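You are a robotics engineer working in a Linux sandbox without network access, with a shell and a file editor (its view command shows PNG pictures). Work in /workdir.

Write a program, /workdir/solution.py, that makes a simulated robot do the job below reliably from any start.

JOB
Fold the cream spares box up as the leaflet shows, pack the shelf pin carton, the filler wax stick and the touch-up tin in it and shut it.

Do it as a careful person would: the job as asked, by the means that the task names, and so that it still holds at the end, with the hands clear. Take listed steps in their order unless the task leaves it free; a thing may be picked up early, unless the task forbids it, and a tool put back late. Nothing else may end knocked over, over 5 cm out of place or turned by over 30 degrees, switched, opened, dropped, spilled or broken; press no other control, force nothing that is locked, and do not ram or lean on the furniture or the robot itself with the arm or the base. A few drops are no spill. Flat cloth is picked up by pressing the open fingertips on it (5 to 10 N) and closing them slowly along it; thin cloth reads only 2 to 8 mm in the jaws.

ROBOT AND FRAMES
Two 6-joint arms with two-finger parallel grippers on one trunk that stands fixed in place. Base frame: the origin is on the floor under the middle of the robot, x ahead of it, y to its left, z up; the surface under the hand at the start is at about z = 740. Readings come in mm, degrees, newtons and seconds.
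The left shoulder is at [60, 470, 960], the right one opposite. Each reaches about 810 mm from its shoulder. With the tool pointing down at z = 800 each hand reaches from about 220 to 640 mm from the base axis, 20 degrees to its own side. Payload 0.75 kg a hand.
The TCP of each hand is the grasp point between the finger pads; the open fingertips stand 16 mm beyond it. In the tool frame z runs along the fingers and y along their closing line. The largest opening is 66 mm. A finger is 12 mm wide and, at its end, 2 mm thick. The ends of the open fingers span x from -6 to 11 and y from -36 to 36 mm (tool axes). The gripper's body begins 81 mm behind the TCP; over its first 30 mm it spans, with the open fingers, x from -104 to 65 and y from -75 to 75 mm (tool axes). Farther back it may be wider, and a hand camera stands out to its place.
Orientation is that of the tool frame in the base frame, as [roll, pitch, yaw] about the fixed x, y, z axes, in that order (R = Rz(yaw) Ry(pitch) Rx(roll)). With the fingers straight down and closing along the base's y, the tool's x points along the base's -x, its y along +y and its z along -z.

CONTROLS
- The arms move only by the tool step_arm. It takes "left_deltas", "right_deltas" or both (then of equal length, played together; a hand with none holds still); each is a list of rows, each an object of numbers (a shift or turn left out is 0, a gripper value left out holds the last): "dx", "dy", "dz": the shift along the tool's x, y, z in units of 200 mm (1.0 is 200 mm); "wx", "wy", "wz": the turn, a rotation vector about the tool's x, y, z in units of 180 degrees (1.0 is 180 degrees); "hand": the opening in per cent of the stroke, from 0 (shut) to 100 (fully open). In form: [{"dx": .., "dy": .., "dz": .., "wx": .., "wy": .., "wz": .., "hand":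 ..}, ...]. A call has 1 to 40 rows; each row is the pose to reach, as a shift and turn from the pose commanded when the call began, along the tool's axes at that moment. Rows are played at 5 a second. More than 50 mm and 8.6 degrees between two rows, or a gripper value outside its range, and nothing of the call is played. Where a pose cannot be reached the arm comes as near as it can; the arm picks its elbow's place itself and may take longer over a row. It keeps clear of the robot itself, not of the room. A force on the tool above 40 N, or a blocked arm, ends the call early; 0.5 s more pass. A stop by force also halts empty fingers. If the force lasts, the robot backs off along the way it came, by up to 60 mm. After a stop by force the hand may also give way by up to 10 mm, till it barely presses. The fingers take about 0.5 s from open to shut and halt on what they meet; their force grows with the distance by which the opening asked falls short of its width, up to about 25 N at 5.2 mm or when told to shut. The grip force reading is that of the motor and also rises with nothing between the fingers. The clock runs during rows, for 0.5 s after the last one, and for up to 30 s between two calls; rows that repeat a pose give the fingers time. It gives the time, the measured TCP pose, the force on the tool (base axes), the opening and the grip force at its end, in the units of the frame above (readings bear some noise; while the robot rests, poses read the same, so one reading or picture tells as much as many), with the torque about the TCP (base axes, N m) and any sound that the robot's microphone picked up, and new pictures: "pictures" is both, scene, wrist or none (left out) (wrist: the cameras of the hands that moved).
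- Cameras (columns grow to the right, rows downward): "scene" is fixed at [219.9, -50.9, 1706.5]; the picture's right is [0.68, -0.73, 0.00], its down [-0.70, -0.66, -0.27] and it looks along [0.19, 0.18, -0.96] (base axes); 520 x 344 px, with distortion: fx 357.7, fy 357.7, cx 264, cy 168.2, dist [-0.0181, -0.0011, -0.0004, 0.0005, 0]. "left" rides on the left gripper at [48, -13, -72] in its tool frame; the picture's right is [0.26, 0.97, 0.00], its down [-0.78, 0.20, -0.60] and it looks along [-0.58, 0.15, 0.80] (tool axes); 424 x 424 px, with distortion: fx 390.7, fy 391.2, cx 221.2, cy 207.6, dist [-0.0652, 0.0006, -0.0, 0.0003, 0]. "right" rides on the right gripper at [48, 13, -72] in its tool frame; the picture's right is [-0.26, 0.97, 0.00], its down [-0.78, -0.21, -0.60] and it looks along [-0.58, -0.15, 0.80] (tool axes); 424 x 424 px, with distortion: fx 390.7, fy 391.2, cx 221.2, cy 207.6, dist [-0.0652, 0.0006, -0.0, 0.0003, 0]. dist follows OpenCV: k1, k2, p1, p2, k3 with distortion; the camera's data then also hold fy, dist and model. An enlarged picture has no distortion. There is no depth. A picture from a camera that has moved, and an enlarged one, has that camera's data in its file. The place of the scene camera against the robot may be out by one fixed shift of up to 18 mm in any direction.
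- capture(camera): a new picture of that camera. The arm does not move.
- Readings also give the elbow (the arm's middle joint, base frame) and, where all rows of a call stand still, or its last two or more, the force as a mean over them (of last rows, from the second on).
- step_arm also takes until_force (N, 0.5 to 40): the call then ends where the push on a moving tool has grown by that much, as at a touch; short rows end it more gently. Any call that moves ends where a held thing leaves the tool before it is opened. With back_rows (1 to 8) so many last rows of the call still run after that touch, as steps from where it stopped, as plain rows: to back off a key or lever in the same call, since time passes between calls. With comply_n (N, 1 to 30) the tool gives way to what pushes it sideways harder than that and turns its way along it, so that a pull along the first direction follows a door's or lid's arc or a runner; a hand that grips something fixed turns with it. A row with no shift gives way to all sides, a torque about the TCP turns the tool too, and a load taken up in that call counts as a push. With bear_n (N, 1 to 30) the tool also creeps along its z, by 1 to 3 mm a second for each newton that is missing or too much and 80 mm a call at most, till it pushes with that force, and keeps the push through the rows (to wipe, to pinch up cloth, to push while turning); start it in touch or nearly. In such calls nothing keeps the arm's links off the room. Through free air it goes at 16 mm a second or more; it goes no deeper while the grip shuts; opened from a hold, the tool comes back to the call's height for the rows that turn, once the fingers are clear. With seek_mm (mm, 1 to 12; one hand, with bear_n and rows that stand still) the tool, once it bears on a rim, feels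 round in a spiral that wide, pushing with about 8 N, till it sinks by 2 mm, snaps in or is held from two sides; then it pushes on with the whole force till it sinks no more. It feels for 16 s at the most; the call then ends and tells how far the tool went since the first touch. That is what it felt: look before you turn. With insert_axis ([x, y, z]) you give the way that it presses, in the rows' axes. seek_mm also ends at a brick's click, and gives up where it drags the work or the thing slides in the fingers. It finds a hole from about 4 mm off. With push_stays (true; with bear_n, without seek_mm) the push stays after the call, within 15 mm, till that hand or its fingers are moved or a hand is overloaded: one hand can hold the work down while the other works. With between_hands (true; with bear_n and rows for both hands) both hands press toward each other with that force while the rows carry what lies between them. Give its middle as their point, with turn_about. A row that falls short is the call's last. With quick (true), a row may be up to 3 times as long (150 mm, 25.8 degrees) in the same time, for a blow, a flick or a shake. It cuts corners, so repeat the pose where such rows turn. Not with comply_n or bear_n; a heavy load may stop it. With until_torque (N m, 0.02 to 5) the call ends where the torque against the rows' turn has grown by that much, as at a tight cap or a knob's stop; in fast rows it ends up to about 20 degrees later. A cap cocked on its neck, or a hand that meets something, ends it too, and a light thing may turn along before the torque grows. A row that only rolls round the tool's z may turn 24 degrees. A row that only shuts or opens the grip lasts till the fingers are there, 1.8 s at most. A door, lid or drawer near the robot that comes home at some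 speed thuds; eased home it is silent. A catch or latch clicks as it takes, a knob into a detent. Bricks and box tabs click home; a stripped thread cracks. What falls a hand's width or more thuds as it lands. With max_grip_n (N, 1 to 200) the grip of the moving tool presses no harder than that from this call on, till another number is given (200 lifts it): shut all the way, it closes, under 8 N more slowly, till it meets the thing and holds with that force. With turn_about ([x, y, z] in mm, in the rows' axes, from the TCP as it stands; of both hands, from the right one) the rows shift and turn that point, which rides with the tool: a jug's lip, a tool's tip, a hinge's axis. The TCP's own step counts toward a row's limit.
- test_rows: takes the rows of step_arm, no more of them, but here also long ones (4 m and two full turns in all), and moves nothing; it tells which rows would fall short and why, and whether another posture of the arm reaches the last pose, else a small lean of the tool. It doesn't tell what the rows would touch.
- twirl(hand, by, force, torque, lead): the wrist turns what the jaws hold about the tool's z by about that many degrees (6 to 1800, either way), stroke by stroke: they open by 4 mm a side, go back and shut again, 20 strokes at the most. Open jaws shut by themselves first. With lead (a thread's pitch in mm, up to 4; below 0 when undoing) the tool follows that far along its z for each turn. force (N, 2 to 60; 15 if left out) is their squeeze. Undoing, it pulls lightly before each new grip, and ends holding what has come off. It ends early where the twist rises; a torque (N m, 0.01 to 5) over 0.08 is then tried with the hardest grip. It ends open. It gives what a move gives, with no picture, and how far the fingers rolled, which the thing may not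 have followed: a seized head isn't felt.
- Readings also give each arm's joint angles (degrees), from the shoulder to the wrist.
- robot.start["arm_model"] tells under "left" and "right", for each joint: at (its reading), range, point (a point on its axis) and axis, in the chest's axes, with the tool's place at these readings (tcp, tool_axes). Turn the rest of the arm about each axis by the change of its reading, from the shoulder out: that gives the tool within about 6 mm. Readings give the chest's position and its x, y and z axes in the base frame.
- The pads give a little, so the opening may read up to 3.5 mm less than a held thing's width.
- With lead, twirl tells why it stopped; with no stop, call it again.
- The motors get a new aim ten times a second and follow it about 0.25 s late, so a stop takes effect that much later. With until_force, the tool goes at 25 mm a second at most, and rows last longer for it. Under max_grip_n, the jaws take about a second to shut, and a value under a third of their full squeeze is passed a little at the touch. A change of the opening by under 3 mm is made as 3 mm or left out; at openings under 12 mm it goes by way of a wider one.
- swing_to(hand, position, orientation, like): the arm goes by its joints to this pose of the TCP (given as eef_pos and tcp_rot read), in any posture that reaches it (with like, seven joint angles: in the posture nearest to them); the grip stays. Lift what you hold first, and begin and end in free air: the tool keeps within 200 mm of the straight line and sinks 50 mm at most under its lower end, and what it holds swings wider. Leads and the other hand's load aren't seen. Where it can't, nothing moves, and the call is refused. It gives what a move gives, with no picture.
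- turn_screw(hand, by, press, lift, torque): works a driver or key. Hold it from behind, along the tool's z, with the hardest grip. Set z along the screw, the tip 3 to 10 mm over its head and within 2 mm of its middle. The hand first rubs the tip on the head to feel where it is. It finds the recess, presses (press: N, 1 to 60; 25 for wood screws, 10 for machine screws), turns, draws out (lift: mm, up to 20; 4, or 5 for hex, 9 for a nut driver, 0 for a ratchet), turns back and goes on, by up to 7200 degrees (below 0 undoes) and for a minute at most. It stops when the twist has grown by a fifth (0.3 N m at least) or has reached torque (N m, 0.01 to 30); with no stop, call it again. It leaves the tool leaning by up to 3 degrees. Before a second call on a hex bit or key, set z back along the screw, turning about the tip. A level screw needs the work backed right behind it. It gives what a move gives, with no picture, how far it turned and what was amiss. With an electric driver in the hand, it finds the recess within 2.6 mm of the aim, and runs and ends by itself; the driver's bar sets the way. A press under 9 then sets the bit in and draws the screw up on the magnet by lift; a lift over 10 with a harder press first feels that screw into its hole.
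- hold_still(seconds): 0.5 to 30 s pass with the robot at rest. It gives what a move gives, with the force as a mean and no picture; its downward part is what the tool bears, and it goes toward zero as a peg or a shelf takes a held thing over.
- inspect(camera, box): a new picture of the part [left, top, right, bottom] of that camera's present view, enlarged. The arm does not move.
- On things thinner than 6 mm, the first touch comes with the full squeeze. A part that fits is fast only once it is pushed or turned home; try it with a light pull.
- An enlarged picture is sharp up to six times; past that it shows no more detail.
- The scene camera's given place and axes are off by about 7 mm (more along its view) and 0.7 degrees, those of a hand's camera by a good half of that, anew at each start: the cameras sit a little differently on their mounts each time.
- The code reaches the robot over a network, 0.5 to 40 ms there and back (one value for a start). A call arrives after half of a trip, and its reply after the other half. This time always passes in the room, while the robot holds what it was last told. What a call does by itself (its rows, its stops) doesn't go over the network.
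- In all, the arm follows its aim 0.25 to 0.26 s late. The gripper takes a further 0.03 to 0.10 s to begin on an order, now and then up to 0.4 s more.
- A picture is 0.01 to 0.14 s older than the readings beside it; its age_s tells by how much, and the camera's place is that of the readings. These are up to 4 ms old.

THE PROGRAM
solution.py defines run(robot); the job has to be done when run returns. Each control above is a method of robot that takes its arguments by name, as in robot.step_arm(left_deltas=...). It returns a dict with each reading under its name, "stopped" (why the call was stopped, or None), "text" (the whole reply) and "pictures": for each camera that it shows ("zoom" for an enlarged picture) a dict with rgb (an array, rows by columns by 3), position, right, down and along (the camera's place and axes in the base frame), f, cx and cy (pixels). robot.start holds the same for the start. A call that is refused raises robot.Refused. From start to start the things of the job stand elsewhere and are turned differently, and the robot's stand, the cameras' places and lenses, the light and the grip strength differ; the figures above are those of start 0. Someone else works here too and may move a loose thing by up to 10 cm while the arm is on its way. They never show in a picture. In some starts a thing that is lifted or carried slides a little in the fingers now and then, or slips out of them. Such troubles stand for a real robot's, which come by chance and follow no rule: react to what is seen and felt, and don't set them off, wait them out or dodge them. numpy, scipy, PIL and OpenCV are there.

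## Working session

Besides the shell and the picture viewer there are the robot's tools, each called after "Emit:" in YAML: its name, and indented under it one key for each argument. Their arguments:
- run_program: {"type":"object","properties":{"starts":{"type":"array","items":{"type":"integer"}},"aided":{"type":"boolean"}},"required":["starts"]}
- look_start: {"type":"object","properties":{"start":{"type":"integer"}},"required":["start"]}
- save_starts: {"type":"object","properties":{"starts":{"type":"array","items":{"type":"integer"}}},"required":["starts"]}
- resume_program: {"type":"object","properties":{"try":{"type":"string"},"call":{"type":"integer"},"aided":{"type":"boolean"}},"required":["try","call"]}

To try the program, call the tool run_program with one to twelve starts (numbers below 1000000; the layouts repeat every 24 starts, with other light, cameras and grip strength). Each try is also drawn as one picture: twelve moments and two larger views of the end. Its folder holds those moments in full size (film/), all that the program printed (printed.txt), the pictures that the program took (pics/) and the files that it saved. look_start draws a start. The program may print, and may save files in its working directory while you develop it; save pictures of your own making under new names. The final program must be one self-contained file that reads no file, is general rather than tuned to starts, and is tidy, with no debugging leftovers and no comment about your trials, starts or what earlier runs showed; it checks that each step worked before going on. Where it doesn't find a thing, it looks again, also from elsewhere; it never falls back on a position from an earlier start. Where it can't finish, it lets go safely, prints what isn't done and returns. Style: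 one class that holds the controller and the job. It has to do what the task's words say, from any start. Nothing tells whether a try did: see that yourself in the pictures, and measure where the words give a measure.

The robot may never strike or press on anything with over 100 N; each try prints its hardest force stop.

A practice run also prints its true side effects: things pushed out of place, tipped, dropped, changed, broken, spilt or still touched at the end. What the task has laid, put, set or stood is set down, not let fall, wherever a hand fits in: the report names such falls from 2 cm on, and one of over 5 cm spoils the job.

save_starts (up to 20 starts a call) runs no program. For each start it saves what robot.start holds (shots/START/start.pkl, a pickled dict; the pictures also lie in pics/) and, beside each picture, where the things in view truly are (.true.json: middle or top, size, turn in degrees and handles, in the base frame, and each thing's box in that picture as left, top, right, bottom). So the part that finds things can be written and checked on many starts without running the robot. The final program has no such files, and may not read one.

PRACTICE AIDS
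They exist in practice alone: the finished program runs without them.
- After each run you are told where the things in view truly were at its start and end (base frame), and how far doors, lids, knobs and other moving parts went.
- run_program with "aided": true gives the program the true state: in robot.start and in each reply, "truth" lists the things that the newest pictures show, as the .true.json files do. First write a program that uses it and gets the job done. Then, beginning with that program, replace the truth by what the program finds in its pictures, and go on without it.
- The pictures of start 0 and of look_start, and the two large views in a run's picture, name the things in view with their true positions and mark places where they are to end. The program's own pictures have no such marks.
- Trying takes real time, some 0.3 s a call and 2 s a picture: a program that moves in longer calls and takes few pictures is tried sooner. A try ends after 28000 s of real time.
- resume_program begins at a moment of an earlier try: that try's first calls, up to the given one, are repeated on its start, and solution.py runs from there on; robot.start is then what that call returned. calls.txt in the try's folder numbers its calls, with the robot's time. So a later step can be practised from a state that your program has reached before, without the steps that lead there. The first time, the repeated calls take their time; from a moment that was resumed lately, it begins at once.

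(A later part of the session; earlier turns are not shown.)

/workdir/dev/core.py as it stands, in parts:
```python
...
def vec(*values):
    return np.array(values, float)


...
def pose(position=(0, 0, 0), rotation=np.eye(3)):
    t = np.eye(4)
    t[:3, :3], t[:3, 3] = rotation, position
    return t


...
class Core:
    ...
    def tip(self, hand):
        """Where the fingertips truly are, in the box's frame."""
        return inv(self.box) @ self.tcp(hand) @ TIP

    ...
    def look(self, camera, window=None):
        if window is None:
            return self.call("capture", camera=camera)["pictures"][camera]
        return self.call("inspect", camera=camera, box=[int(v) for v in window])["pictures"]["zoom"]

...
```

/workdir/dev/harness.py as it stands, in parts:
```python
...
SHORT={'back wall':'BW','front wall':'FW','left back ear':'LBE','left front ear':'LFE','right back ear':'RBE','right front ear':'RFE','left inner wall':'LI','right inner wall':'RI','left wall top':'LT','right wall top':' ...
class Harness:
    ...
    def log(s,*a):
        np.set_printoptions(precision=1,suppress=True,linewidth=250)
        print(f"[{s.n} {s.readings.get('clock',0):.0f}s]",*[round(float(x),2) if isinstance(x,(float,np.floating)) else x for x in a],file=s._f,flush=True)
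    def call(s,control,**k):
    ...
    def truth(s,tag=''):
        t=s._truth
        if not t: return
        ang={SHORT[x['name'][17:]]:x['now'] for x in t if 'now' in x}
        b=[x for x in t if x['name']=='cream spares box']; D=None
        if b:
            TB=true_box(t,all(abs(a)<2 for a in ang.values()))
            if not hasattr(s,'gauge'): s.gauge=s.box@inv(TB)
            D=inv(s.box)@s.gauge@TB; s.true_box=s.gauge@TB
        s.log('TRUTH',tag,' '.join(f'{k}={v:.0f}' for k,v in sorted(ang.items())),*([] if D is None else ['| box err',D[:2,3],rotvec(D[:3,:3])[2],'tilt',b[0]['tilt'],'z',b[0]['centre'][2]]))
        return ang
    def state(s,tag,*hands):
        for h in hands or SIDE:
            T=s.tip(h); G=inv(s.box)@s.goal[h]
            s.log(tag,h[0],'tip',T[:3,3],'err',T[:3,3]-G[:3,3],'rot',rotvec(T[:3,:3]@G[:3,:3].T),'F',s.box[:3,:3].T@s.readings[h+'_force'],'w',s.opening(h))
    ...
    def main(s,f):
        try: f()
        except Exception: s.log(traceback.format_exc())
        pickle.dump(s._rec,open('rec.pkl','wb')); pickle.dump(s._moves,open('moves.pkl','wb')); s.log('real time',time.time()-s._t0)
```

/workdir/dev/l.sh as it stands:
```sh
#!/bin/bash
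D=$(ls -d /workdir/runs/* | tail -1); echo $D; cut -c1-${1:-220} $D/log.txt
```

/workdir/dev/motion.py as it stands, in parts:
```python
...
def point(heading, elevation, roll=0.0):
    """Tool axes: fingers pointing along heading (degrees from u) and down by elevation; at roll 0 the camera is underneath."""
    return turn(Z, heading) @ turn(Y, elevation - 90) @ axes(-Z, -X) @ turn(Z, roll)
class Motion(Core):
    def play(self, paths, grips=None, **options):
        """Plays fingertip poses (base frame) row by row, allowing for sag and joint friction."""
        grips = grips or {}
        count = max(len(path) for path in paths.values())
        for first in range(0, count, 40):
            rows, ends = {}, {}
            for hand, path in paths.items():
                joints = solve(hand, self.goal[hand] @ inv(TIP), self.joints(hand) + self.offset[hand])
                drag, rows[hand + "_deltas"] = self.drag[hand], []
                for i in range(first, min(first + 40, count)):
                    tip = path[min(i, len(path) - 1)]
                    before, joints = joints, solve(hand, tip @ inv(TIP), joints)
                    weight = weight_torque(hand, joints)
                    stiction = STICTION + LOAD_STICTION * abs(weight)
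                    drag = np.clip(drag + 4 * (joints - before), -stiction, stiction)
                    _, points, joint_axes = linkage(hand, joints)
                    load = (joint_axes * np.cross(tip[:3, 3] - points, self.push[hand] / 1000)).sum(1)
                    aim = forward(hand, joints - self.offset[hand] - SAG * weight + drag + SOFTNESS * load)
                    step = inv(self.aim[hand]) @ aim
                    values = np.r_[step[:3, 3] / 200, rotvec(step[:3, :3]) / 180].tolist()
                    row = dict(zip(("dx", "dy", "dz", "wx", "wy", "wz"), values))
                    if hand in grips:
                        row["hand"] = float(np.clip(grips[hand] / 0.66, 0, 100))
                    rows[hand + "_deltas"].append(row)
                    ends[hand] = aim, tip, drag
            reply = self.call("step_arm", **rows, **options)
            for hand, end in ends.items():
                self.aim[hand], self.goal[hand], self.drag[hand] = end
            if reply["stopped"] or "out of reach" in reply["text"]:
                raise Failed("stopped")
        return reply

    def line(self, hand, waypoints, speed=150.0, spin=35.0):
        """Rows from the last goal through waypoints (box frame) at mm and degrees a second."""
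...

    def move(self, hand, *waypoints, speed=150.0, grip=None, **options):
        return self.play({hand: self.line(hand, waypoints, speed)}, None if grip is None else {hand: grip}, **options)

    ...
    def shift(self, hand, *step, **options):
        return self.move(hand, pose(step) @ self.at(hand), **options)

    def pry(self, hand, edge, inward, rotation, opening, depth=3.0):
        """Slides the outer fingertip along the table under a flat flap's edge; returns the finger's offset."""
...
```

```bash
cd /workdir; dev/l.sh | sed 's/ [A-Z]*=-\?0\b//g' | grep -v -E "TRUTH|^ |pry"
```

```text
/workdir/runs/015_start5
[38 44s] resumed /workdir/runs/010_start5/ck_38_held_43.7_276.pkl 43.7_276
[45 50s] 80 0 push [-139.9   80.5    0.2] [-5.5 -3.9  3.2] 25.1 edge h 0.0
[46 52s] 80 0 up [-140.2   80.2    0.6] [-0.7 -0.6 -3. ] 25.0 edge h 0.18
[47 52s] 80 0 up [-139.6   80.1    3.1] [-0.5  0.9 -5.4] 25.2 edge h 2.72
[48 53s] 80 0 up [-139.1   80.3    6.8] [-0.4  0.8 -3.9] 25.0 edge h 0.7
[49 56s] 80 0 held [-137.8   80.9    7.8] [ 1.3  2.1 -4.6] 25.0 edge h 0.7
[50 56s] 80 0 off [-151.8   80.6   10.3] [ 5.3  3.4 -3.8] 25.0 edge h 0.7
[55 62s] 80 4 push [-139.1   80.4    0.6] [-6.5 -2.2  1.7] 25.4 edge h 0.26
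[56 62s] 80 4 up [-138.3   81.8    1.3] [ 0.4  4.1 -4.2] 25.8 edge h 0.7
[57 63s] 80 4 up [-138.5   81.7    5. ] [-2.9  1.5 -4. ] 25.4 edge h 4.3
[58 64s] 80 4 up [-138.2   81.5    7.4] [-3.2  0.9 -3.9] 25.4 edge h 7.02
[59 66s] 80 4 held [-138.2   81.6    7.5] [-3.6  0.8 -4.8] 25.4 edge h 7.11
[60 67s] 80 4 off [-151.6   80.5   11.5] [ 5.6  3.2 -4.1] 25.0 edge h 0.0
[65 73s] 60 0 push [-138.5   80.7    0.9] [-5.6 -3.5  2.6] 25.3 edge h 0.0
[66 74s] 60 0 up [-138.7   80.9    1.7] [-0.2  2.  -4.2] 25.2 edge h 1.05
[67 74s] 60 0 up [-138.    80.4    5.5] [ 0.7  0.4 -4.4] 25.0 edge h 1.23
[68 75s] 60 0 up [-137.8   79.8    7.2] [-0.  -0.2 -4.4] 25.0 edge h 1.23
[69 78s] 60 0 held [-137.8   79.5    7.5] [-1.  -0.  -4.7] 25.0 edge h 1.14
[70 78s] 60 0 off [-150.8   79.9   11.6] [ 3.6  3.4 -4.4] 25.0 edge h 1.14
[75 84s] 60 4 push [-137.6   80.7    1.6] [-6.9 -1.   3.1] 25.8 edge h 1.58
[76 84s] 60 4 up [-137.9   81.1    3.9] [-3.1  1.1 -5. ] 25.3 edge h 3.78
[77 85s] 60 4 up [-137.4   81.     6.1] [-2.7  3.2 -4.8] 25.4 edge h 5.79
[78 86s] 60 4 up [-137.3   80.6    8.4] [-3.3  0.3 -4.5] 25.4 edge h 8.34
[79 88s] 60 4 held [-137.3   80.3    8.6] [-2.4  0.9 -4.2] 25.3 edge h 8.34
[80 89s] 60 4 off [-151.3   79.    10.8] [ 4.4  3.6 -4. ] 25.0 edge h 0.0
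[85 94s] 45 0 push [-140.2   82.1    1.2] [-4.9 -3.5  4.5] 25.0 edge h 0.0
[86 95s] 45 0 up [-138.5   80.7    3.6] [ 1.   2.1 -5.5] 25.0 edge h 0.0
[87 96s] 45 0 up [-137.8   80.9    5.7] [ 1.8  3.  -5.2] 25.0 edge h 0.0
[88 97s] 45 0 up [-137.9   80.5    6.8] [ 1.8  3.  -5. ] 25.0 edge h 0.0
[89 99s] 45 0 held [-137.8   80.4    7. ] [ 2.7  3.5 -5.3] 25.0 edge h 0.0
[90 100s] 45 0 off [-151.7   80.6   10.6] [ 3.4  2.6 -4.2] 25.0 edge h 0.0
[95 105s] 45 4 push [-137.8   80.4    1.7] [-7.1 -1.1  3. ] 25.3 edge h 0.0
[96 106s] 45 4 up [-136.7   78.6    3.8] [-3.9  1.5 -3.4] 25.3 edge h 0.0
[97 107s] 45 4 up [-133.    77.4    7.9] [ 1.   1.6 -5.3] 25.0 edge h 0.0
[98 107s] 45 4 up [-132.3   77.5    9.9] [ 1.1  2.4 -5.5] 25.0 edge h 0.0
[99 110s] 45 4 held [-132.3   77.5    9.9] [ 1.7  3.  -5.2] 25.0 edge h 0.0
[100 111s] 45 4 off [-151.4   80.1   10.7] [ 2.9  3.6 -4.3] 25.0 edge h 0.0
[100 111s] real time 124.35
```

```bash
cd /workdir; python3 - <<'E'
s=open('dev/motion.py').read()
s=s.replace("def play(self, paths, grips=None, **options):","def play(self, paths, grips=None, pushes=None, **options):")
s=s.replace("        grips = grips or {}\n","        grips = grips or {}\n        pushed, pushes = dict(self.push), {**self.push, **(pushes or {})}\n")
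s=s.replace("""                    load = (joint_axes * np.cross(tip[:3, 3] - points, self.push[hand] / 1000)).sum(1)""","""                    push = pushed[hand] + (pushes[hand] - pushed[hand]) * min((i + 1) / len(path), 1)
                    load = (joint_axes * np.cross(tip[:3, 3] - points, push / 1000)).sum(1)""")
s=s.replace("ends[hand] = aim, tip, drag","ends[hand] = aim, tip, drag, push").replace("self.aim[hand], self.goal[hand], self.drag[hand] = end","self.aim[hand], self.goal[hand], self.drag[hand], self.push[hand] = end")
s=s.replace("""grip=None, **options):
        return self.play({hand: self.line(hand, waypoints, speed)}, None if grip is None else {hand: grip}, **options)""","""grip=None, push=None, **options):
        return self.play({hand: self.line(hand, waypoints, speed)}, None if grip is None else {hand: grip},
                         None if push is None else {hand: self.box[:3, :3] @ push}, **options)""")
open('dev/motion.py','w').write(s)
s=open('dev/harness.py').read()
s=s.replace("    def state(s,tag","    def ang(s): return {SHORT[x['name'][17:]]:x['now'] for x in s._truth if 'now' in x}\n    def state(s,tag")
s=s.replace("for k,v in sorted(ang.items()))","for k,v in sorted(ang.items()) if abs(v)>.5)").replace("s.log(traceback.format_exc())","s.log(traceback.format_exc(limit=-3) if not isinstance(e,Failed) else 'FAILED '+str(e)+' '+str([f'{x.name}:{x.lineno}' for x in traceback.extract_tb(e.__traceback__)]))").replace("except Exception:","except Exception as e:")
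open('dev/harness.py','w').write(s)
E
cat > solution.py <<'E'
import sys; sys.path.insert(0,'/workdir/dev')
from harness import *
from motion import *
def D(a): return vec(np.cos(np.radians(a)),0,-np.sin(np.radians(a)))
class J(Harness,Motion):
    def go(s):
        h='left'; w=25
        for name,hinge,L,seq in (('LBE',vec(-90,80,1.4),50.3,(60,90,90,120,150,170)),):
            s.shift(h,0,0,20,grip=w)
            F=s.pry(h,vec(hinge[0]-L,hinge[1],0),X,point(0,70,-90),w,depth=1.5); s.look(h)
            def P(th,d,off=0):
                e=np.clip(th,55,125)
                return pose(hinge-L*D(th)+(1.4+off)*D(th+90)+d*D(max(e,th)),point(0,e,-90))@F
            def E(th,d=1.5): return pose(hinge-(L-d)*D(th)+0.5*D(th+90),point(0,70+th*.8,-90))@F
            s.shift(h,0,0,0,push=4*X)
            s.move(h,*[E(t) for t in range(5,46,5)],speed=30,push=4*D(45)); s.log('at',45,s.ang().get(name))
            s.move(h,E(45,-10),push=0*X); a=s.ang().get(name); s.log('released',a); assert a>12
            for k,tgt in enumerate(seq):
                s.move(h,P(a,-10,6),P(a,6,5),speed=60)
                s.move(h,*[P(t,8) for t in np.arange(a+5,tgt,5)],P(tgt,8),speed=60); s.log('at',tgt,s.ang().get(name)); s.state('',h)
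                if k==2: s.call('hold_still',seconds=10)
                s.move(h,P(tgt,8,8),P(tgt-10,-15,8),pose((0,0,20))@P(tgt-20,-15,8),speed=40); a=s.ang().get(name); s.log('released',a); assert a>12
                s.call('hold_still',seconds=10); a=s.ang().get(name); s.log('later',a)
def run(robot):
    j=J(robot); j.main(j.go)
E
```

```text
(no output)
```

Emit:
resume_program:
  try: "010_start5"
  call: 38
  aided: true

```text
start 5: the program ran to its end; ended at 139 s after 28 calls; force stops 0; side effects: sp box is still touched; sp box left back ear is still touched; picture: runs/016_start5/film.png
truly, at the start (base frame, mm): cream spares box middle [311.0, 3.0, 741.0], turned -81.0 degrees; shelf pin carton middle [371.0, 315.0, 749.0], turned -5.0 degrees; cream spares box inside top [315.0, 3.0, 743.0], turned -81.0 degrees; filler wax stick middle [212.0, 380.0, 748.0], turned 9.0 degrees; touch-up tin middle [351.0, -403.0, 750.0], turned -131.0 degrees; cream spares box front wall middle [228.0, -10.0, 741.0], turned to 0.0 degrees (shut 90.0, open 0.0); cream spares box right front ear middle [246.0, -122.0, 741.0], turned to -0.0 degrees (shut 90.0, open 0.0); cream spares box right outer wall middle [330.0, -120.0, 741.0], turned to -0.0 degrees (shut 90.0, open 0.0); cream spares box right wall top middle [335.0, -153.0, 741.0], turned to 0.0 degrees (shut 90.0, open 0.0); cream spares box back wall middle [395.0, 15.0, 741.0], turned to -0.0 degrees (shut 90.0, open 0.0); cream spares box right back ear middle [410.0, -97.0, 741.0], turned to 0.0 degrees (shut 90.0, open 0.0); cream spares box left wall top middle [287.0, 159.0, 741.0], turned to 0.0 degrees (shut 90.0, open 0.0); cream spares box left inner wall middle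 [282.0, 192.0, 741.0], turned to 0.0 degrees (shut 90.0, open 0.0); cream spares box left outer wall middle [292.0, 125.0, 741.0], turned to -0.0 degrees (shut 90.0, open 0.0); cream spares box right inner wall middle [340.0, -186.0, 741.0], turned to 0.0 degrees (shut 90.0, open 0.0); cream spares box left front ear middle [212.0, 102.0, 741.0], turned to -0.0 degrees (shut 90.0, open 0.0)
truly, at the end (base frame, mm): cream spares box middle [311.0, 3.0, 741.0], turned -81.0 degrees; shelf pin carton middle [371.0, 315.0, 749.0], turned -5.0 degrees; cream spares box inside top [315.0, 3.0, 743.0], turned -81.0 degrees; filler wax stick middle [212.0, 380.0, 748.0], turned 9.0 degrees; cream spares box left back ear middle [381.0, 95.0, 764.0], turned to 111.7 degrees (shut 90.0, open 0.0); cream spares box back wall middle [395.0, 15.0, 741.0], turned to 0.0 degrees (shut 90.0, open 0.0); cream spares box right outer wall middle [330.0, -120.0, 741.0], turned to 0.0 degrees (shut 90.0, open 0.0); cream spares box front wall middle [228.0, -10.0, 742.0], turned to 0.0 degrees (shut 90.0, open 0.0); cream spares box left lid wing middle [461.0, 131.0, 742.0], turned to -0.0 degrees (shut 90.0, open 0.0); cream spares box right front ear middle [246.0, -122.0, 742.0], turned to 0.0 degrees (shut 90.0, open 0.0); cream spares box left outer wall middle [293.0, 125.0, 741.0], turned to -0.0 degrees (shut 90.0, open 0.0); cream spares box lid middle [477.0, 28.0, 741.0], turned to -0.0 degrees (shut 90.0, open 0.0); cream spares box right back ear middle [411.0, -97.0, 742.0], turned to 0.0 degrees (shut 90.0, open 0.0); cream spares box left wall top middle [287.0, 159.0, 741.0], turned to -0.0 degrees (shut 90.0, open 0.0); cream spares box right inner wall middle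 [340.0, -186.0, 741.0], turned to -0.0 degrees (shut 90.0, open 0.0); cream spares box left inner wall middle [282.0, 192.0, 741.0], turned to 0.0 degrees (shut 90.0, open 0.0)
truly, parts that move: cream spares box front wall turns from 90 (shut) to 0 (open) degrees: 0 at the start, 0 to 0 on the way, 0 at the end; cream spares box right front ear turns from 90 (shut) to 0 (open) degrees: -0 at the start, -0 to -0 on the way, 0 at the end; cream spares box right outer wall turns from 90 (shut) to 0 (open) degrees: -0 at the start, -0 to -0 on the way, 0 at the end; cream spares box right wall top turns from 90 (shut) to 0 (open) degrees: 0 at the start, 0 to 0 on the way, 0 at the end; cream spares box back wall turns from 90 (shut) to 0 (open) degrees: -0 at the start, -0 to -0 on the way, 0 at the end; cream spares box right back ear turns from 90 (shut) to 0 (open) degrees: 0 at the start, 0 to 0 on the way, 0 at the end; cream spares box left wall top turns from 90 (shut) to 0 (open) degrees: 0 at the start, 0 to 0 on the way, -0 at the end; cream spares box left inner wall turns from 90 (shut) to 0 (open) degrees: 0 at the start, 0 to 0 on the way, 0 at the end
```

```bash
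cd /workdir; dev/l.sh | grep -v -E "TRUTH|^ |pry"
```

```text
/workdir/runs/016_start5
[38 44s] resumed /workdir/runs/010_start5/ck_38_held_43.7_276.pkl 43.7_276
[46 53s] at 45 40.4
[47 54s] released 15.0
[49 58s] at 60 57.8
[49 58s]  l tip [-103.3   80.9   42.3] err [-1.8  0.9 -1.2] rot [-0.4 -0.2  0.4] F [-1.4  0.5 -5.1] w 25.1
[50 60s] released 25.7
[51 71s] later 25.7
[53 75s] at 90 87.6
[53 75s]  l tip [-81.2  81.7  42.6] err [-2.3  1.7 -1.1] rot [ 0.  -0.1  0.2] F [-6.7 -4.1  1. ] w 25.1
[54 78s] released 42.2
[55 88s] later 42.2
[57 92s] at 90 88.5
[57 92s]  l tip [-80.2  81.4  43. ] err [-1.3  1.4 -0.7] rot [0.  0.  0.2] F [-7.3 -2.5  1.6] w 25.1
[59 105s] released 51.1
[60 116s] later 51.1
[62 121s] at 120 116.3
[62 121s]  l tip [-62.5  81.5  32.8] err [-3.2  1.5  0.3] rot [ 0.  -1.2  0.4] F [-6.2 -3.2  1.7] w 25.1
[63 123s] released 59.0
[64 134s] later 59.0
[66 139s]   text: ['left hand out of reach, approached as far as the arm can: row 13 (row 13: the arm would meet the other arm; short by 5.0 mm and 3.0 degrees)']
[66 139s] FAILED stopped ['main:55', 'go:20', 'move:52', 'play:34', 'play:37']
[66 139s] real time 224.97
```

```bash
cd /workdir && ls && cat dev/core.py
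```

```text
dev
pics
runs
shots
solution.py
start0
tmp
import cv2
import numpy as np
from scipy.ndimage import map_coordinates
from scipy.optimize import least_squares
from scipy.spatial.transform import Rotation

inv = np.linalg.inv
norm = np.linalg.norm
SIDE = {"left": -1, "right": 1}
TABLE = 740.0
CARD = 2.8
X, Y, Z = np.eye(3)


def vec(*values):
    return np.array(values, float)


def unit(v):
    return np.asarray(v, float) / norm(v)


def turn(axis, degrees):
    x, y, z = unit(axis)
    k = np.array([[0, -z, y], [z, 0, -x], [-y, x, 0]])
    a = np.radians(degrees)
    return np.eye(3) + np.sin(a) * k + (1 - np.cos(a)) * k @ k


def rotvec(matrix):
    return Rotation.from_matrix(matrix).as_rotvec(degrees=True)


def axes(z, x):
    """The rotation with this z axis whose x axis lies nearest to x."""
    z = unit(z)
    x = unit(np.asarray(x, float) - z * np.dot(x, z))
    return np.c_[x, np.cross(z, x), z]


def pose(position=(0, 0, 0), rotation=np.eye(3)):
    t = np.eye(4)
    t[:3, :3], t[:3, 3] = rotation, position
    return t


def apply(t, points):
    return np.asarray(points, float) @ t[:3, :3].T + t[:3, 3]


def nudge(t, step):
    """t shifted (mm) and turned (degrees) in its own axes."""
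    return t @ pose(step[:3], Rotation.from_rotvec(step[3:], degrees=True).as_matrix())


def blend(a, b, share):
    spin = Rotation.from_rotvec(share * rotvec(a[:3, :3].T @ b[:3, :3]), degrees=True)
    return pose(a[:3, 3] + share * (b[:3, 3] - a[:3, 3]), a[:3, :3] @ spin.as_matrix())


# ---- arm
TIP = pose((2.95, 0, 16.5))
FLANGE = np.array([[0, 0, 1], [0, 1, 0], [-1, 0, 0.0]])
UPPER, FORE, HAND = vec(59.55, 0, 300), 300.0, 199.7
JOINT_LOW = vec(-175, -104, 2, -175, -105, -175)
JOINT_HIGH = vec(175, 70, 178, 175, 126, 175)
SAG = vec(0, 0.16, 0.18, 0.9, 0.55, 0)
STICTION = vec(0.24, 0.1, 0.16, 0.12, 0.14, 0.33)
LOAD_STICTION = vec(0, 0.095, 0.085, 0, 0, 0)
SOFTNESS = vec(0.67, 0.235, 0.225, 0.8, 0.62, 4.0)


def shoulder(hand):
    return vec(60, -470 * SIDE[hand], 960)


def linkage(hand, joints):
    """The TCP's pose, and a point and the axis of each joint."""
    g = SIDE[hand]
    s = shoulder(hand)
    r1 = turn(Z, g * joints[0])
    r2 = r1 @ turn(Y, joints[1])
    r3 = r2 @ turn(Y, joints[2] - 90)
    r4 = r3 @ turn(X, g * joints[3])
    r5 = r4 @ turn(Y, joints[4])
    r6 = r5 @ turn(X, g * joints[5])
    elbow = s + r2 @ UPPER
    wrist = elbow + FORE * r3[:, 0]
    return (pose(wrist + HAND * r6[:, 0], r6 @ FLANGE),
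            np.array([s, s, elbow, wrist, wrist, wrist]),
            np.array([g * Z, r1[:, 1], r1[:, 1], g * r3[:, 0], r4[:, 1], g * r5[:, 0]]))


def forward(hand, joints):
    return linkage(hand, joints)[0]


def stretch(hand, tcp):
    return norm(tcp[:3, 3] - HAND * tcp[:3, 2] - shoulder(hand))


def solve(hand, tcp, near=None):
    """Joint angles for a TCP pose: the wrist posture nearest to near, else bent forward."""
    g = SIDE[hand]
    w = tcp[:3, 3] - HAND * tcp[:3, 2] - shoulder(hand)
    upper, crank = norm(UPPER), np.arctan2(UPPER[0], UPPER[2])
    bend = np.arccos(np.clip((w @ w - upper ** 2 - FORE ** 2) / (2 * upper * FORE), -1, 1))
    lean = np.arctan2(norm(w[:2]), w[2]) - np.arctan2(FORE * np.sin(bend), upper + FORE * np.cos(bend))
    q1, q2, q3 = np.degrees([np.arctan2(w[1], w[0]), lean - crank, bend + crank])
    m = (turn(Z, q1) @ turn(Y, q2 + q3 - 90)).T @ tcp[:3, :3] @ FLANGE.T
    options = [np.r_[g * q1, q2, q3, np.degrees([g * np.arctan2(f * m[1, 0], -f * m[2, 0]),
                                                 f * np.arccos(np.clip(m[0, 0], -1, 1)),
                                                 g * np.arctan2(f * m[0, 1], f * m[0, 2])])] for f in (1, -1)]
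    if near is None:
        return options[0]
    return min(options, key=lambda q: norm((q - near + 180) % 360 - 180))


def weight_torque(hand, joints):
    """The torque that the arm's own weight puts on each joint."""
    tcp, points, joint_axes = linkage(hand, joints)
    torque = np.zeros(6)
    for mass, centre, count in ((0.75, apply(tcp, (-12, 0, -125)), 6), (0.75, (points[2] + points[3]) / 2, 3),
                                (0.8, 0.3 * points[1] + 0.7 * points[2], 2)):
        torque[:count] += (joint_axes * np.cross(centre - points, -9.81e-3 * mass * Z)).sum(1)[:count]
    return torque


# ---- blank
HALF_OUTLINE = [
    (5.5, -106), (9, -109.5), (10.7, -115), (91, -115), (91, -113.3), (115.5, -111.5), (140.3, -97.5), (140.3, -61),
    (136.5, -57.5), (136.5, -55.6), (155.5, -55.6), (155.5, -51.6), (220.7, -48.4), (220.7, -38.7), (223.7, -37),
    (223.7, -19.7), (220.7, -18), (220.7, 18), (223.7, 19.7), (223.7, 37), (220.7, 38.7), (220.7, 48.4), (155.5, 51.6),
    (155.5, 55.6), (136.5, 55.6), (136.5, 57.5), (140.3, 61), (140.3, 97.5), (115.5, 111.5), (91, 113.3), (91, 119.5),
    (100, 123.5), (108, 129.5), (116.5, 138), (125, 149), (134.4, 162.5), (134.4, 195.3), (83, 213.5), (83, 220.3),
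    (77.8, 220.3), (77.8, 253), (76.5, 261), (71.5, 269), (64, 273.8), (56, 275.2)]
OUTLINE = np.array(HALF_OUTLINE + [(-u, v) for u, v in HALF_OUTLINE[::-1]])
SLOTS = [np.array([(u - 2.3, v - 11.3), (u - 2.3, v + 11.3), (u + 2.3, v + 11.3), (u + 2.3, v - 11.3)])
         for u in (-87, 87) for v in (-28.3, 28.3)]


def edge_samples(polygons, height, step=3.0):
    """Rows of (point, tangent, direction toward the dark side) along the polygons' longer edges."""
    rows = []
    for polygon in polygons:
        for a, b in zip(polygon, np.roll(polygon, -1, 0)):
            length = norm(b - a)
            if length < 7 or abs(a[0]) > 222:
                continue
            t = (b - a) / length
            count = max(int((length - 2) / step), 1)
            for s in 1.5 + (np.arange(count) + 0.5) / count * (length - 3):
                rows.append([[*(a + s * t), height], [*t, 0], [t[1], -t[0], 0]])
    return np.array(rows)


BLANK_EDGES = edge_samples([OUTLINE] + SLOTS, CARD)


def finger_corner(opening, finger, depth, across, outer):
    """A point on one of a finger's four long edges, depth mm behind its end, in the tool frame."""
    return vec(2.95 + across * (5.1 + 0.264 * depth),
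               finger * (opening / 2 + 0.16 + (1.1 + 0.225 * depth if outer else 0.052 * depth)), 16.5 - depth)


def finger_edges(opening):
    rows = []
    for finger in (-1, 1):
        for across, outer, dark in ((-1, False, X), (1, True, -finger * Y)):
            for depth in np.linspace(2, 22, 8):
                point = finger_corner(opening, finger, depth, across, outer)
                rows.append([point, unit(finger_corner(opening, finger, 0, across, outer) - point), dark])
        rows += [[finger_corner(opening, finger, 0, across, False), X, -Z] for across in np.linspace(-0.7, 0.7, 5)]
    return np.array(rows)


# ---- pictures
def camera_pose(picture):
    return pose(picture["position"], axes(picture["along"], picture["right"]))


def project(picture, camera, points):
    local = apply(inv(camera), points)
    depth = np.maximum(local[..., 2], 1.0)
    x, y = local[..., 0] / depth, local[..., 1] / depth
    if "dist" in picture:
        k1, k2, p1, p2, _ = picture["dist"]
        r = np.minimum(x * x + y * y, 1.5)
        gain = 1 + k1 * r + k2 * r * r
        xy, xx, yy = np.clip([x * y, x * x, y * y], -1.5, 1.5)
        x, y = x * gain + 2 * p1 * xy + p2 * (r + 2 * xx), y * gain + p1 * (r + 2 * yy) + 2 * p2 * xy
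    return np.stack([picture["f"] * x + picture["cx"], picture.get("fy", picture["f"]) * y + picture["cy"]], -1)


def sample(image, pixels, **options):
    return map_coordinates(image, [pixels[..., 1], pixels[..., 0]], **{"order": 1, "mode": "nearest", **options})


def grey(picture, blur=0.8):
    return cv2.GaussianBlur(picture["rgb"][..., 1].astype(np.float32), (0, 0), blur)


def split_level(values):
    """Otsu's threshold, and the contrast between its two classes."""
    level, _ = cv2.threshold(values.astype(np.uint8).reshape(-1, 1), 0, 255, cv2.THRESH_OTSU)
    bright = values > level + 1
    if bright.all() or not bright.any():
        return level, 0.0
    return level, values[bright].mean() - values[~bright].mean()


def find_edges(picture, image, camera, edges, reach, least, hidden=None):
    """For each edge sample: the nearest strong bright-to-dark step, its normal and whether there is one."""
    at = project(picture, camera, edges[:, 0])
    along = project(picture, camera, edges[:, 0] + 0.2 * edges[:, 1]) - at
    normal = np.c_[-along[:, 1], along[:, 0]] / (norm(along, axis=1)[:, None] + 1e-9)
    normal *= np.sign(((project(picture, camera, edges[:, 0] + 0.2 * edges[:, 2]) - at) * normal).sum(1))[:, None]
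    offsets = np.arange(-reach - 1.5, reach + 1.51, 0.5)
    lines = at[:, None] + offsets[None, :, None] * normal[:, None]
    values = sample(image, lines)
    drop, offsets = values[:, :-2] - values[:, 2:], offsets[1:-1]
    hidden = np.zeros(image.shape, np.uint8) if hidden is None else hidden.astype(np.uint8)
    usable = np.where(sample(hidden, lines, order=0, mode="constant", cval=1)[:, 1:-1] > 0, 0, drop)
    row = np.arange(len(edges))
    k = np.clip((usable * (1 - 0.5 * abs(offsets) / (reach + 1))).argmax(1), 2, len(offsets) - 3)
    k += np.stack([drop[row, k - 1], drop[row, k], drop[row, k + 1]], 1).argmax(1) - 1
    a, b, c = drop[row, k - 1], drop[row, k], drop[row, k + 1]
    shift = offsets[k] + 0.5 * np.clip(0.5 * (a - c) / (a - 2 * b + c - 1e-6), -1, 1)
    inside = (at > 3).all(1) & (at < np.array(image.shape[::-1]) - 4).all(1)
    return at + shift[:, None] * normal, normal, inside & (usable[row, k] > least) & (b >= a) & (b >= c)


def refine_camera(picture, camera, edges, hidden, reaches):
    """Camera pose fitted to the edges, its information matrix, and how many and what share of them agree."""
    image = grey(picture)
    _, contrast = split_level(image[~hidden])
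    information, error = np.zeros((6, 6)), np.zeros(0)
    for reach in reaches:
        target, normal, ok = find_edges(picture, image, camera, edges, reach, 0.12 * contrast, hidden)
        if ok.sum() < 20:
            return camera, information, 0, 0.0

        def misfit(c):
            return ((project(picture, c, edges[ok, 0]) - target[ok]) * normal[ok]).sum(1)

        for i in range(4):
            error = misfit(camera)
            slope = np.stack([(misfit(nudge(camera, 0.01 * e)) - error) / 0.01 for e in np.eye(6)], 1)
            weight = 1 / (1 + (error / max(reach / (3 + 2 * i), 0.4)) ** 2)
            information = slope.T @ (slope * weight[:, None])
            camera = nudge(camera, -np.linalg.solve(information + 0.02 * np.eye(6), slope.T @ (weight * error)))
    return camera, information, int((abs(error) < 1).sum()), float((abs(error) < 1).mean())


def aim_camera(picture, camera, hidden):
    """The camera turned so that the flat blank's shape covers what is bright in the picture."""
    image = grey(picture)
    level, _ = split_level(image[~hidden])
    seen = np.where(hidden, 0, np.where(image > level, 1, -1)).astype(np.float32)
    seen = cv2.resize(seen, None, fx=0.25, fy=0.25, interpolation=cv2.INTER_AREA)
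    margin, best = 24, -np.inf
    outline = edge_samples([OUTLINE], CARD)[:, 0]
    for _ in range(2):
        for rolled in [nudge(camera, vec(0, 0, 0, 0, 0, roll)) for roll in (-6, -3, 0, 3, 6)]:
            shape = -np.ones(np.add(seen.shape, 2 * margin), np.float32)
            pixels = np.clip(project(picture, rolled, outline) / 4 + margin, -2000, 2000)
            cv2.fillPoly(shape, [pixels.round().astype(np.int32)], 1)
            _, score, _, at = cv2.minMaxLoc(cv2.matchTemplate(shape, seen, cv2.TM_CCORR))
            if score > best:
                pan, tilt = np.degrees(4 * (np.array(at) - margin) / picture["f"])
                best, camera = score, nudge(rolled, vec(0, 0, 0, -tilt, pan, 0))
    return camera


def top_view(picture, camera, frame, low, high, step):
    """The picture laid out on the xy plane of frame: rows run along its y, columns along its x."""
    x, y = np.meshgrid(np.arange(low[0], high[0], step), np.arange(low[1], high[1], step))
    pixels = project(picture, camera, apply(frame, np.stack([x, y, 0 * x], -1))).astype(np.float32)
    return cv2.remap(picture["rgb"], pixels[..., 0], pixels[..., 1], cv2.INTER_LINEAR)


class Failed(Exception):
    """A step of the job did not work."""


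class Core:
    def __init__(self, robot):
        self.robot = robot
        self.readings = robot.start
        self.aim = {hand: self.read_tcp(hand) for hand in SIDE}
        self.offset = {hand: np.zeros(6) for hand in SIDE}
        self.goal = {hand: self.aim[hand] @ TIP for hand in SIDE}
        self.drag = {hand: np.zeros(6) for hand in SIDE}
        self.push = {hand: np.zeros(3) for hand in SIDE}
        self.mount = {}
        self.scene_fix = np.eye(4)
        self.box = np.eye(4)

    def log(self, *a):
        pass

    # ---- readings
    def call(self, control, **arguments):
        reply = getattr(self.robot, control)(**arguments)
        if "left_eef_pos" in reply:
            self.readings = reply
        return reply

    def read_tcp(self, hand):
        rotation = Rotation.from_euler("xyz", self.readings[hand + "_tcp_rot"], degrees=True)
        return pose(self.readings[hand + "_eef_pos"], rotation.as_matrix())

    def joints(self, hand):
        return solve(hand, self.read_tcp(hand), np.delete(self.readings[hand + "_joint angles"], 2))

    def tcp(self, hand):
        return forward(hand, self.joints(hand) + self.offset[hand])

    def tip(self, hand):
        """Where the fingertips truly are, in the box's frame."""
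        return inv(self.box) @ self.tcp(hand) @ TIP

    def opening(self, hand):
        return self.readings[hand + "_gripper_width"]

    def look(self, camera, window=None):
        if window is None:
            return self.call("capture", camera=camera)["pictures"][camera]
        return self.call("inspect", camera=camera, box=[int(v) for v in window])["pictures"]["zoom"]

    # ---- motion
    def swing(self, hand, tip):
        """By the joints to a fingertip pose in the base frame."""
        joints = solve(hand, tip @ inv(TIP))
        aim = forward(hand, joints - self.offset[hand] - SAG * weight_torque(hand, joints))
        self.call("swing_to", hand=hand, position=aim[:3, 3].tolist(), like=np.insert(joints, 2, 0).tolist(),
                  orientation=Rotation.from_matrix(aim[:3, :3]).as_euler("xyz", degrees=True).tolist())
        self.aim[hand], self.goal[hand], self.drag[hand] = aim, tip, np.zeros(6)

    def park_pose(self, hand):
        return pose((330, -430 * SIDE[hand], 980), axes(-Z, -X))

    # ---- finding the blank
    def find_blank(self):
        picture = self.look("scene")
        camera = self.scene_fix @ camera_pose(picture)
        step, low, high, half = 4.0, vec(-200, -700), vec(950, 700), 80
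        view = top_view(picture, camera, pose((0, 0, TABLE + CARD)), low, high, step)[..., 1].astype(np.float32)
        best = -np.inf
        for yaw in range(-180, 180, 3):
            shape = np.zeros((2 * half + 1, 2 * half + 1), np.float32)
            cv2.fillPoly(shape, [(OUTLINE @ turn(Z, yaw)[:2, :2].T / step + half).round().astype(np.int32)], 1)
            rim = cv2.dilate(shape, np.ones((9, 9))) - shape
            band = shape - cv2.erode(shape, np.ones((9, 9)))
            _, score, _, at = cv2.minMaxLoc(cv2.matchTemplate(view, band / band.sum() - rim / rim.sum(), cv2.TM_CCORR))
            if score > best:
                best, self.box = score, pose((*(low + step * (np.array(at) + half)), TABLE), turn(Z, yaw))
        self.log("blank", best, self.box[:3, 3], rotvec(self.box[:3, :3]))
        return picture

    def survey_poses(self, hand):
        """Fingertip poses from which this hand's camera sees the blank from well-spread directions."""
        g = SIDE[hand]
        for heading, roll, pitch, u, v, distance in ((5, -18, 0, 30, 40, 330), (10, 20, 12, 60, 20, 250),
                                                     (55, 0, -20, 50, 30, 340), (70, -28, 12, 50, 60, 260),
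                                                     (95, 28, 10, 50, 30, 330), (135, 0, 0, 40, 60, 280)):
            for ease in np.linspace(1, 0, 6):
                rotation = turn(Z, g * heading) @ turn(X, g * roll * ease) @ turn(Y, -pitch * ease) @ axes(-Z, -X)
                camera = pose(rotation=rotation) @ inv(TIP) @ self.mount[hand]
                target = apply(self.box, (g * (u + 90 * (1 - ease)), v, 0))
                tip = pose(target - distance * camera[:3, 2] - camera[:3, 3], rotation)
                tip[0, 3] = np.clip(tip[0, 3], 250, 540)
                tip[2, 3] = max(tip[2, 3], TABLE + 90)
                joints = solve(hand, tip @ inv(TIP))
                if 230 < stretch(hand, tip @ inv(TIP)) < 585 and 20 < joints[4] < 120 and abs(joints[5]) < 170:
                    yield tip
                    break

    def calibrate(self):
        """Finds the joints' offsets, the cameras' mounts and the blank's place from pictures of the blank."""
        views, brightest = [], {}
        for hand in SIDE:
            shots = []
            for tip in list(self.survey_poses(hand)):
                try:
                    self.swing(hand, tip)
                except self.robot.Refused:
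                    continue
                shots.append((self.joints(hand), self.look(hand)))
            self.swing(hand, self.park_pose(hand))
            image = np.max([grey(picture) for _, picture in shots], 0)
            level, _ = split_level(np.concatenate([grey(picture) for _, picture in shots]))
            hidden = cv2.dilate((image < 0.6 * level).astype(np.uint8), np.ones((9, 9))) > 0
            brightest[hand] = shots[0][1], image
            for joints, picture in shots:
                camera = aim_camera(picture, inv(self.box) @ camera_pose(picture), hidden)
                camera, information, count, share = refine_camera(picture, camera, BLANK_EDGES, hidden,
                                                                  (30, 20, 12, 8, 5, 3, 3))
                self.log(hand, joints, count, share)
                if count > 100 and share > 0.85:
                    spread = inv(information + 1e-6 * np.eye(6)) + np.diag([0.3, 0.3, 0.3, 0.06, 0.06, 0.06]) ** 2
                    views.append((hand, joints, camera, np.linalg.cholesky(inv(spread)).T))
        box, mounts, fingers = self.box, dict(self.mount), {}
        edges = finger_edges(66)

        def adopt(x):
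            self.box = nudge(box, vec(x[24], x[25], x[27], 0, 0, x[26]))
            for i, hand in enumerate(SIDE):
                self.offset[hand] = x[12 * i:12 * i + 6].copy()
                self.mount[hand] = nudge(mounts[hand], x[12 * i + 6:12 * i + 12])

        def misfit(x):
            adopt(x)
            errors = [x / np.r_[np.tile([1.5, 0.5, 0.7, 3, 3, 3, 6, 6, 8, 0.4, 0.4, 0.4], 2), 30, 30, 5, 1.0]]
            for hand, joints, camera, weight in views:
                gap = inv(self.box @ camera) @ forward(hand, joints + self.offset[hand]) @ self.mount[hand]
                errors.append(weight @ np.r_[gap[:3, 3], rotvec(gap[:3, :3])])
            for hand, (target, normal, ok) in fingers.items():
                seen = project(brightest[hand][0], self.mount[hand], edges[:, 0])
                errors.append(((seen - target) * normal).sum(1)[ok] / 1.5)
            return np.concatenate(errors)

        fit = least_squares(misfit, np.zeros(28), loss="soft_l1", f_scale=2)
        for reach in (14, 4):
            adopt(fit.x)
            for hand, (picture, image) in brightest.items():
                fingers[hand] = find_edges(picture, image, self.mount[hand], edges, reach, 10)
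            fit = least_squares(misfit, fit.x, loss="soft_l1", f_scale=2)
            self.log("cal", fit.cost, fit.x, [f[2].sum() for f in fingers.values()])
        adopt(fit.x)

    def survey(self):
        for hand in SIDE:
            self.mount[hand] = inv(self.read_tcp(hand)) @ camera_pose(self.robot.start["pictures"][hand])
        for hand in SIDE:
            self.swing(hand, self.park_pose(hand))
        picture = self.find_blank()
        rough = inv(self.box) @ camera_pose(picture)
        self.calibrate()
        corners = project(picture, rough, BLANK_EDGES[:, 0])
        zoom = self.look("scene", np.r_[np.maximum(corners.min(0) - 8, 0),
                                        np.minimum(corners.max(0) + 8, picture["rgb"].shape[1::-1])])
        self.scene_zoom, self.scene_rough, self.scene_picture = zoom, rough, picture
        self.scene_fix = self.box @ rough @ inv(camera_pose(picture))
```

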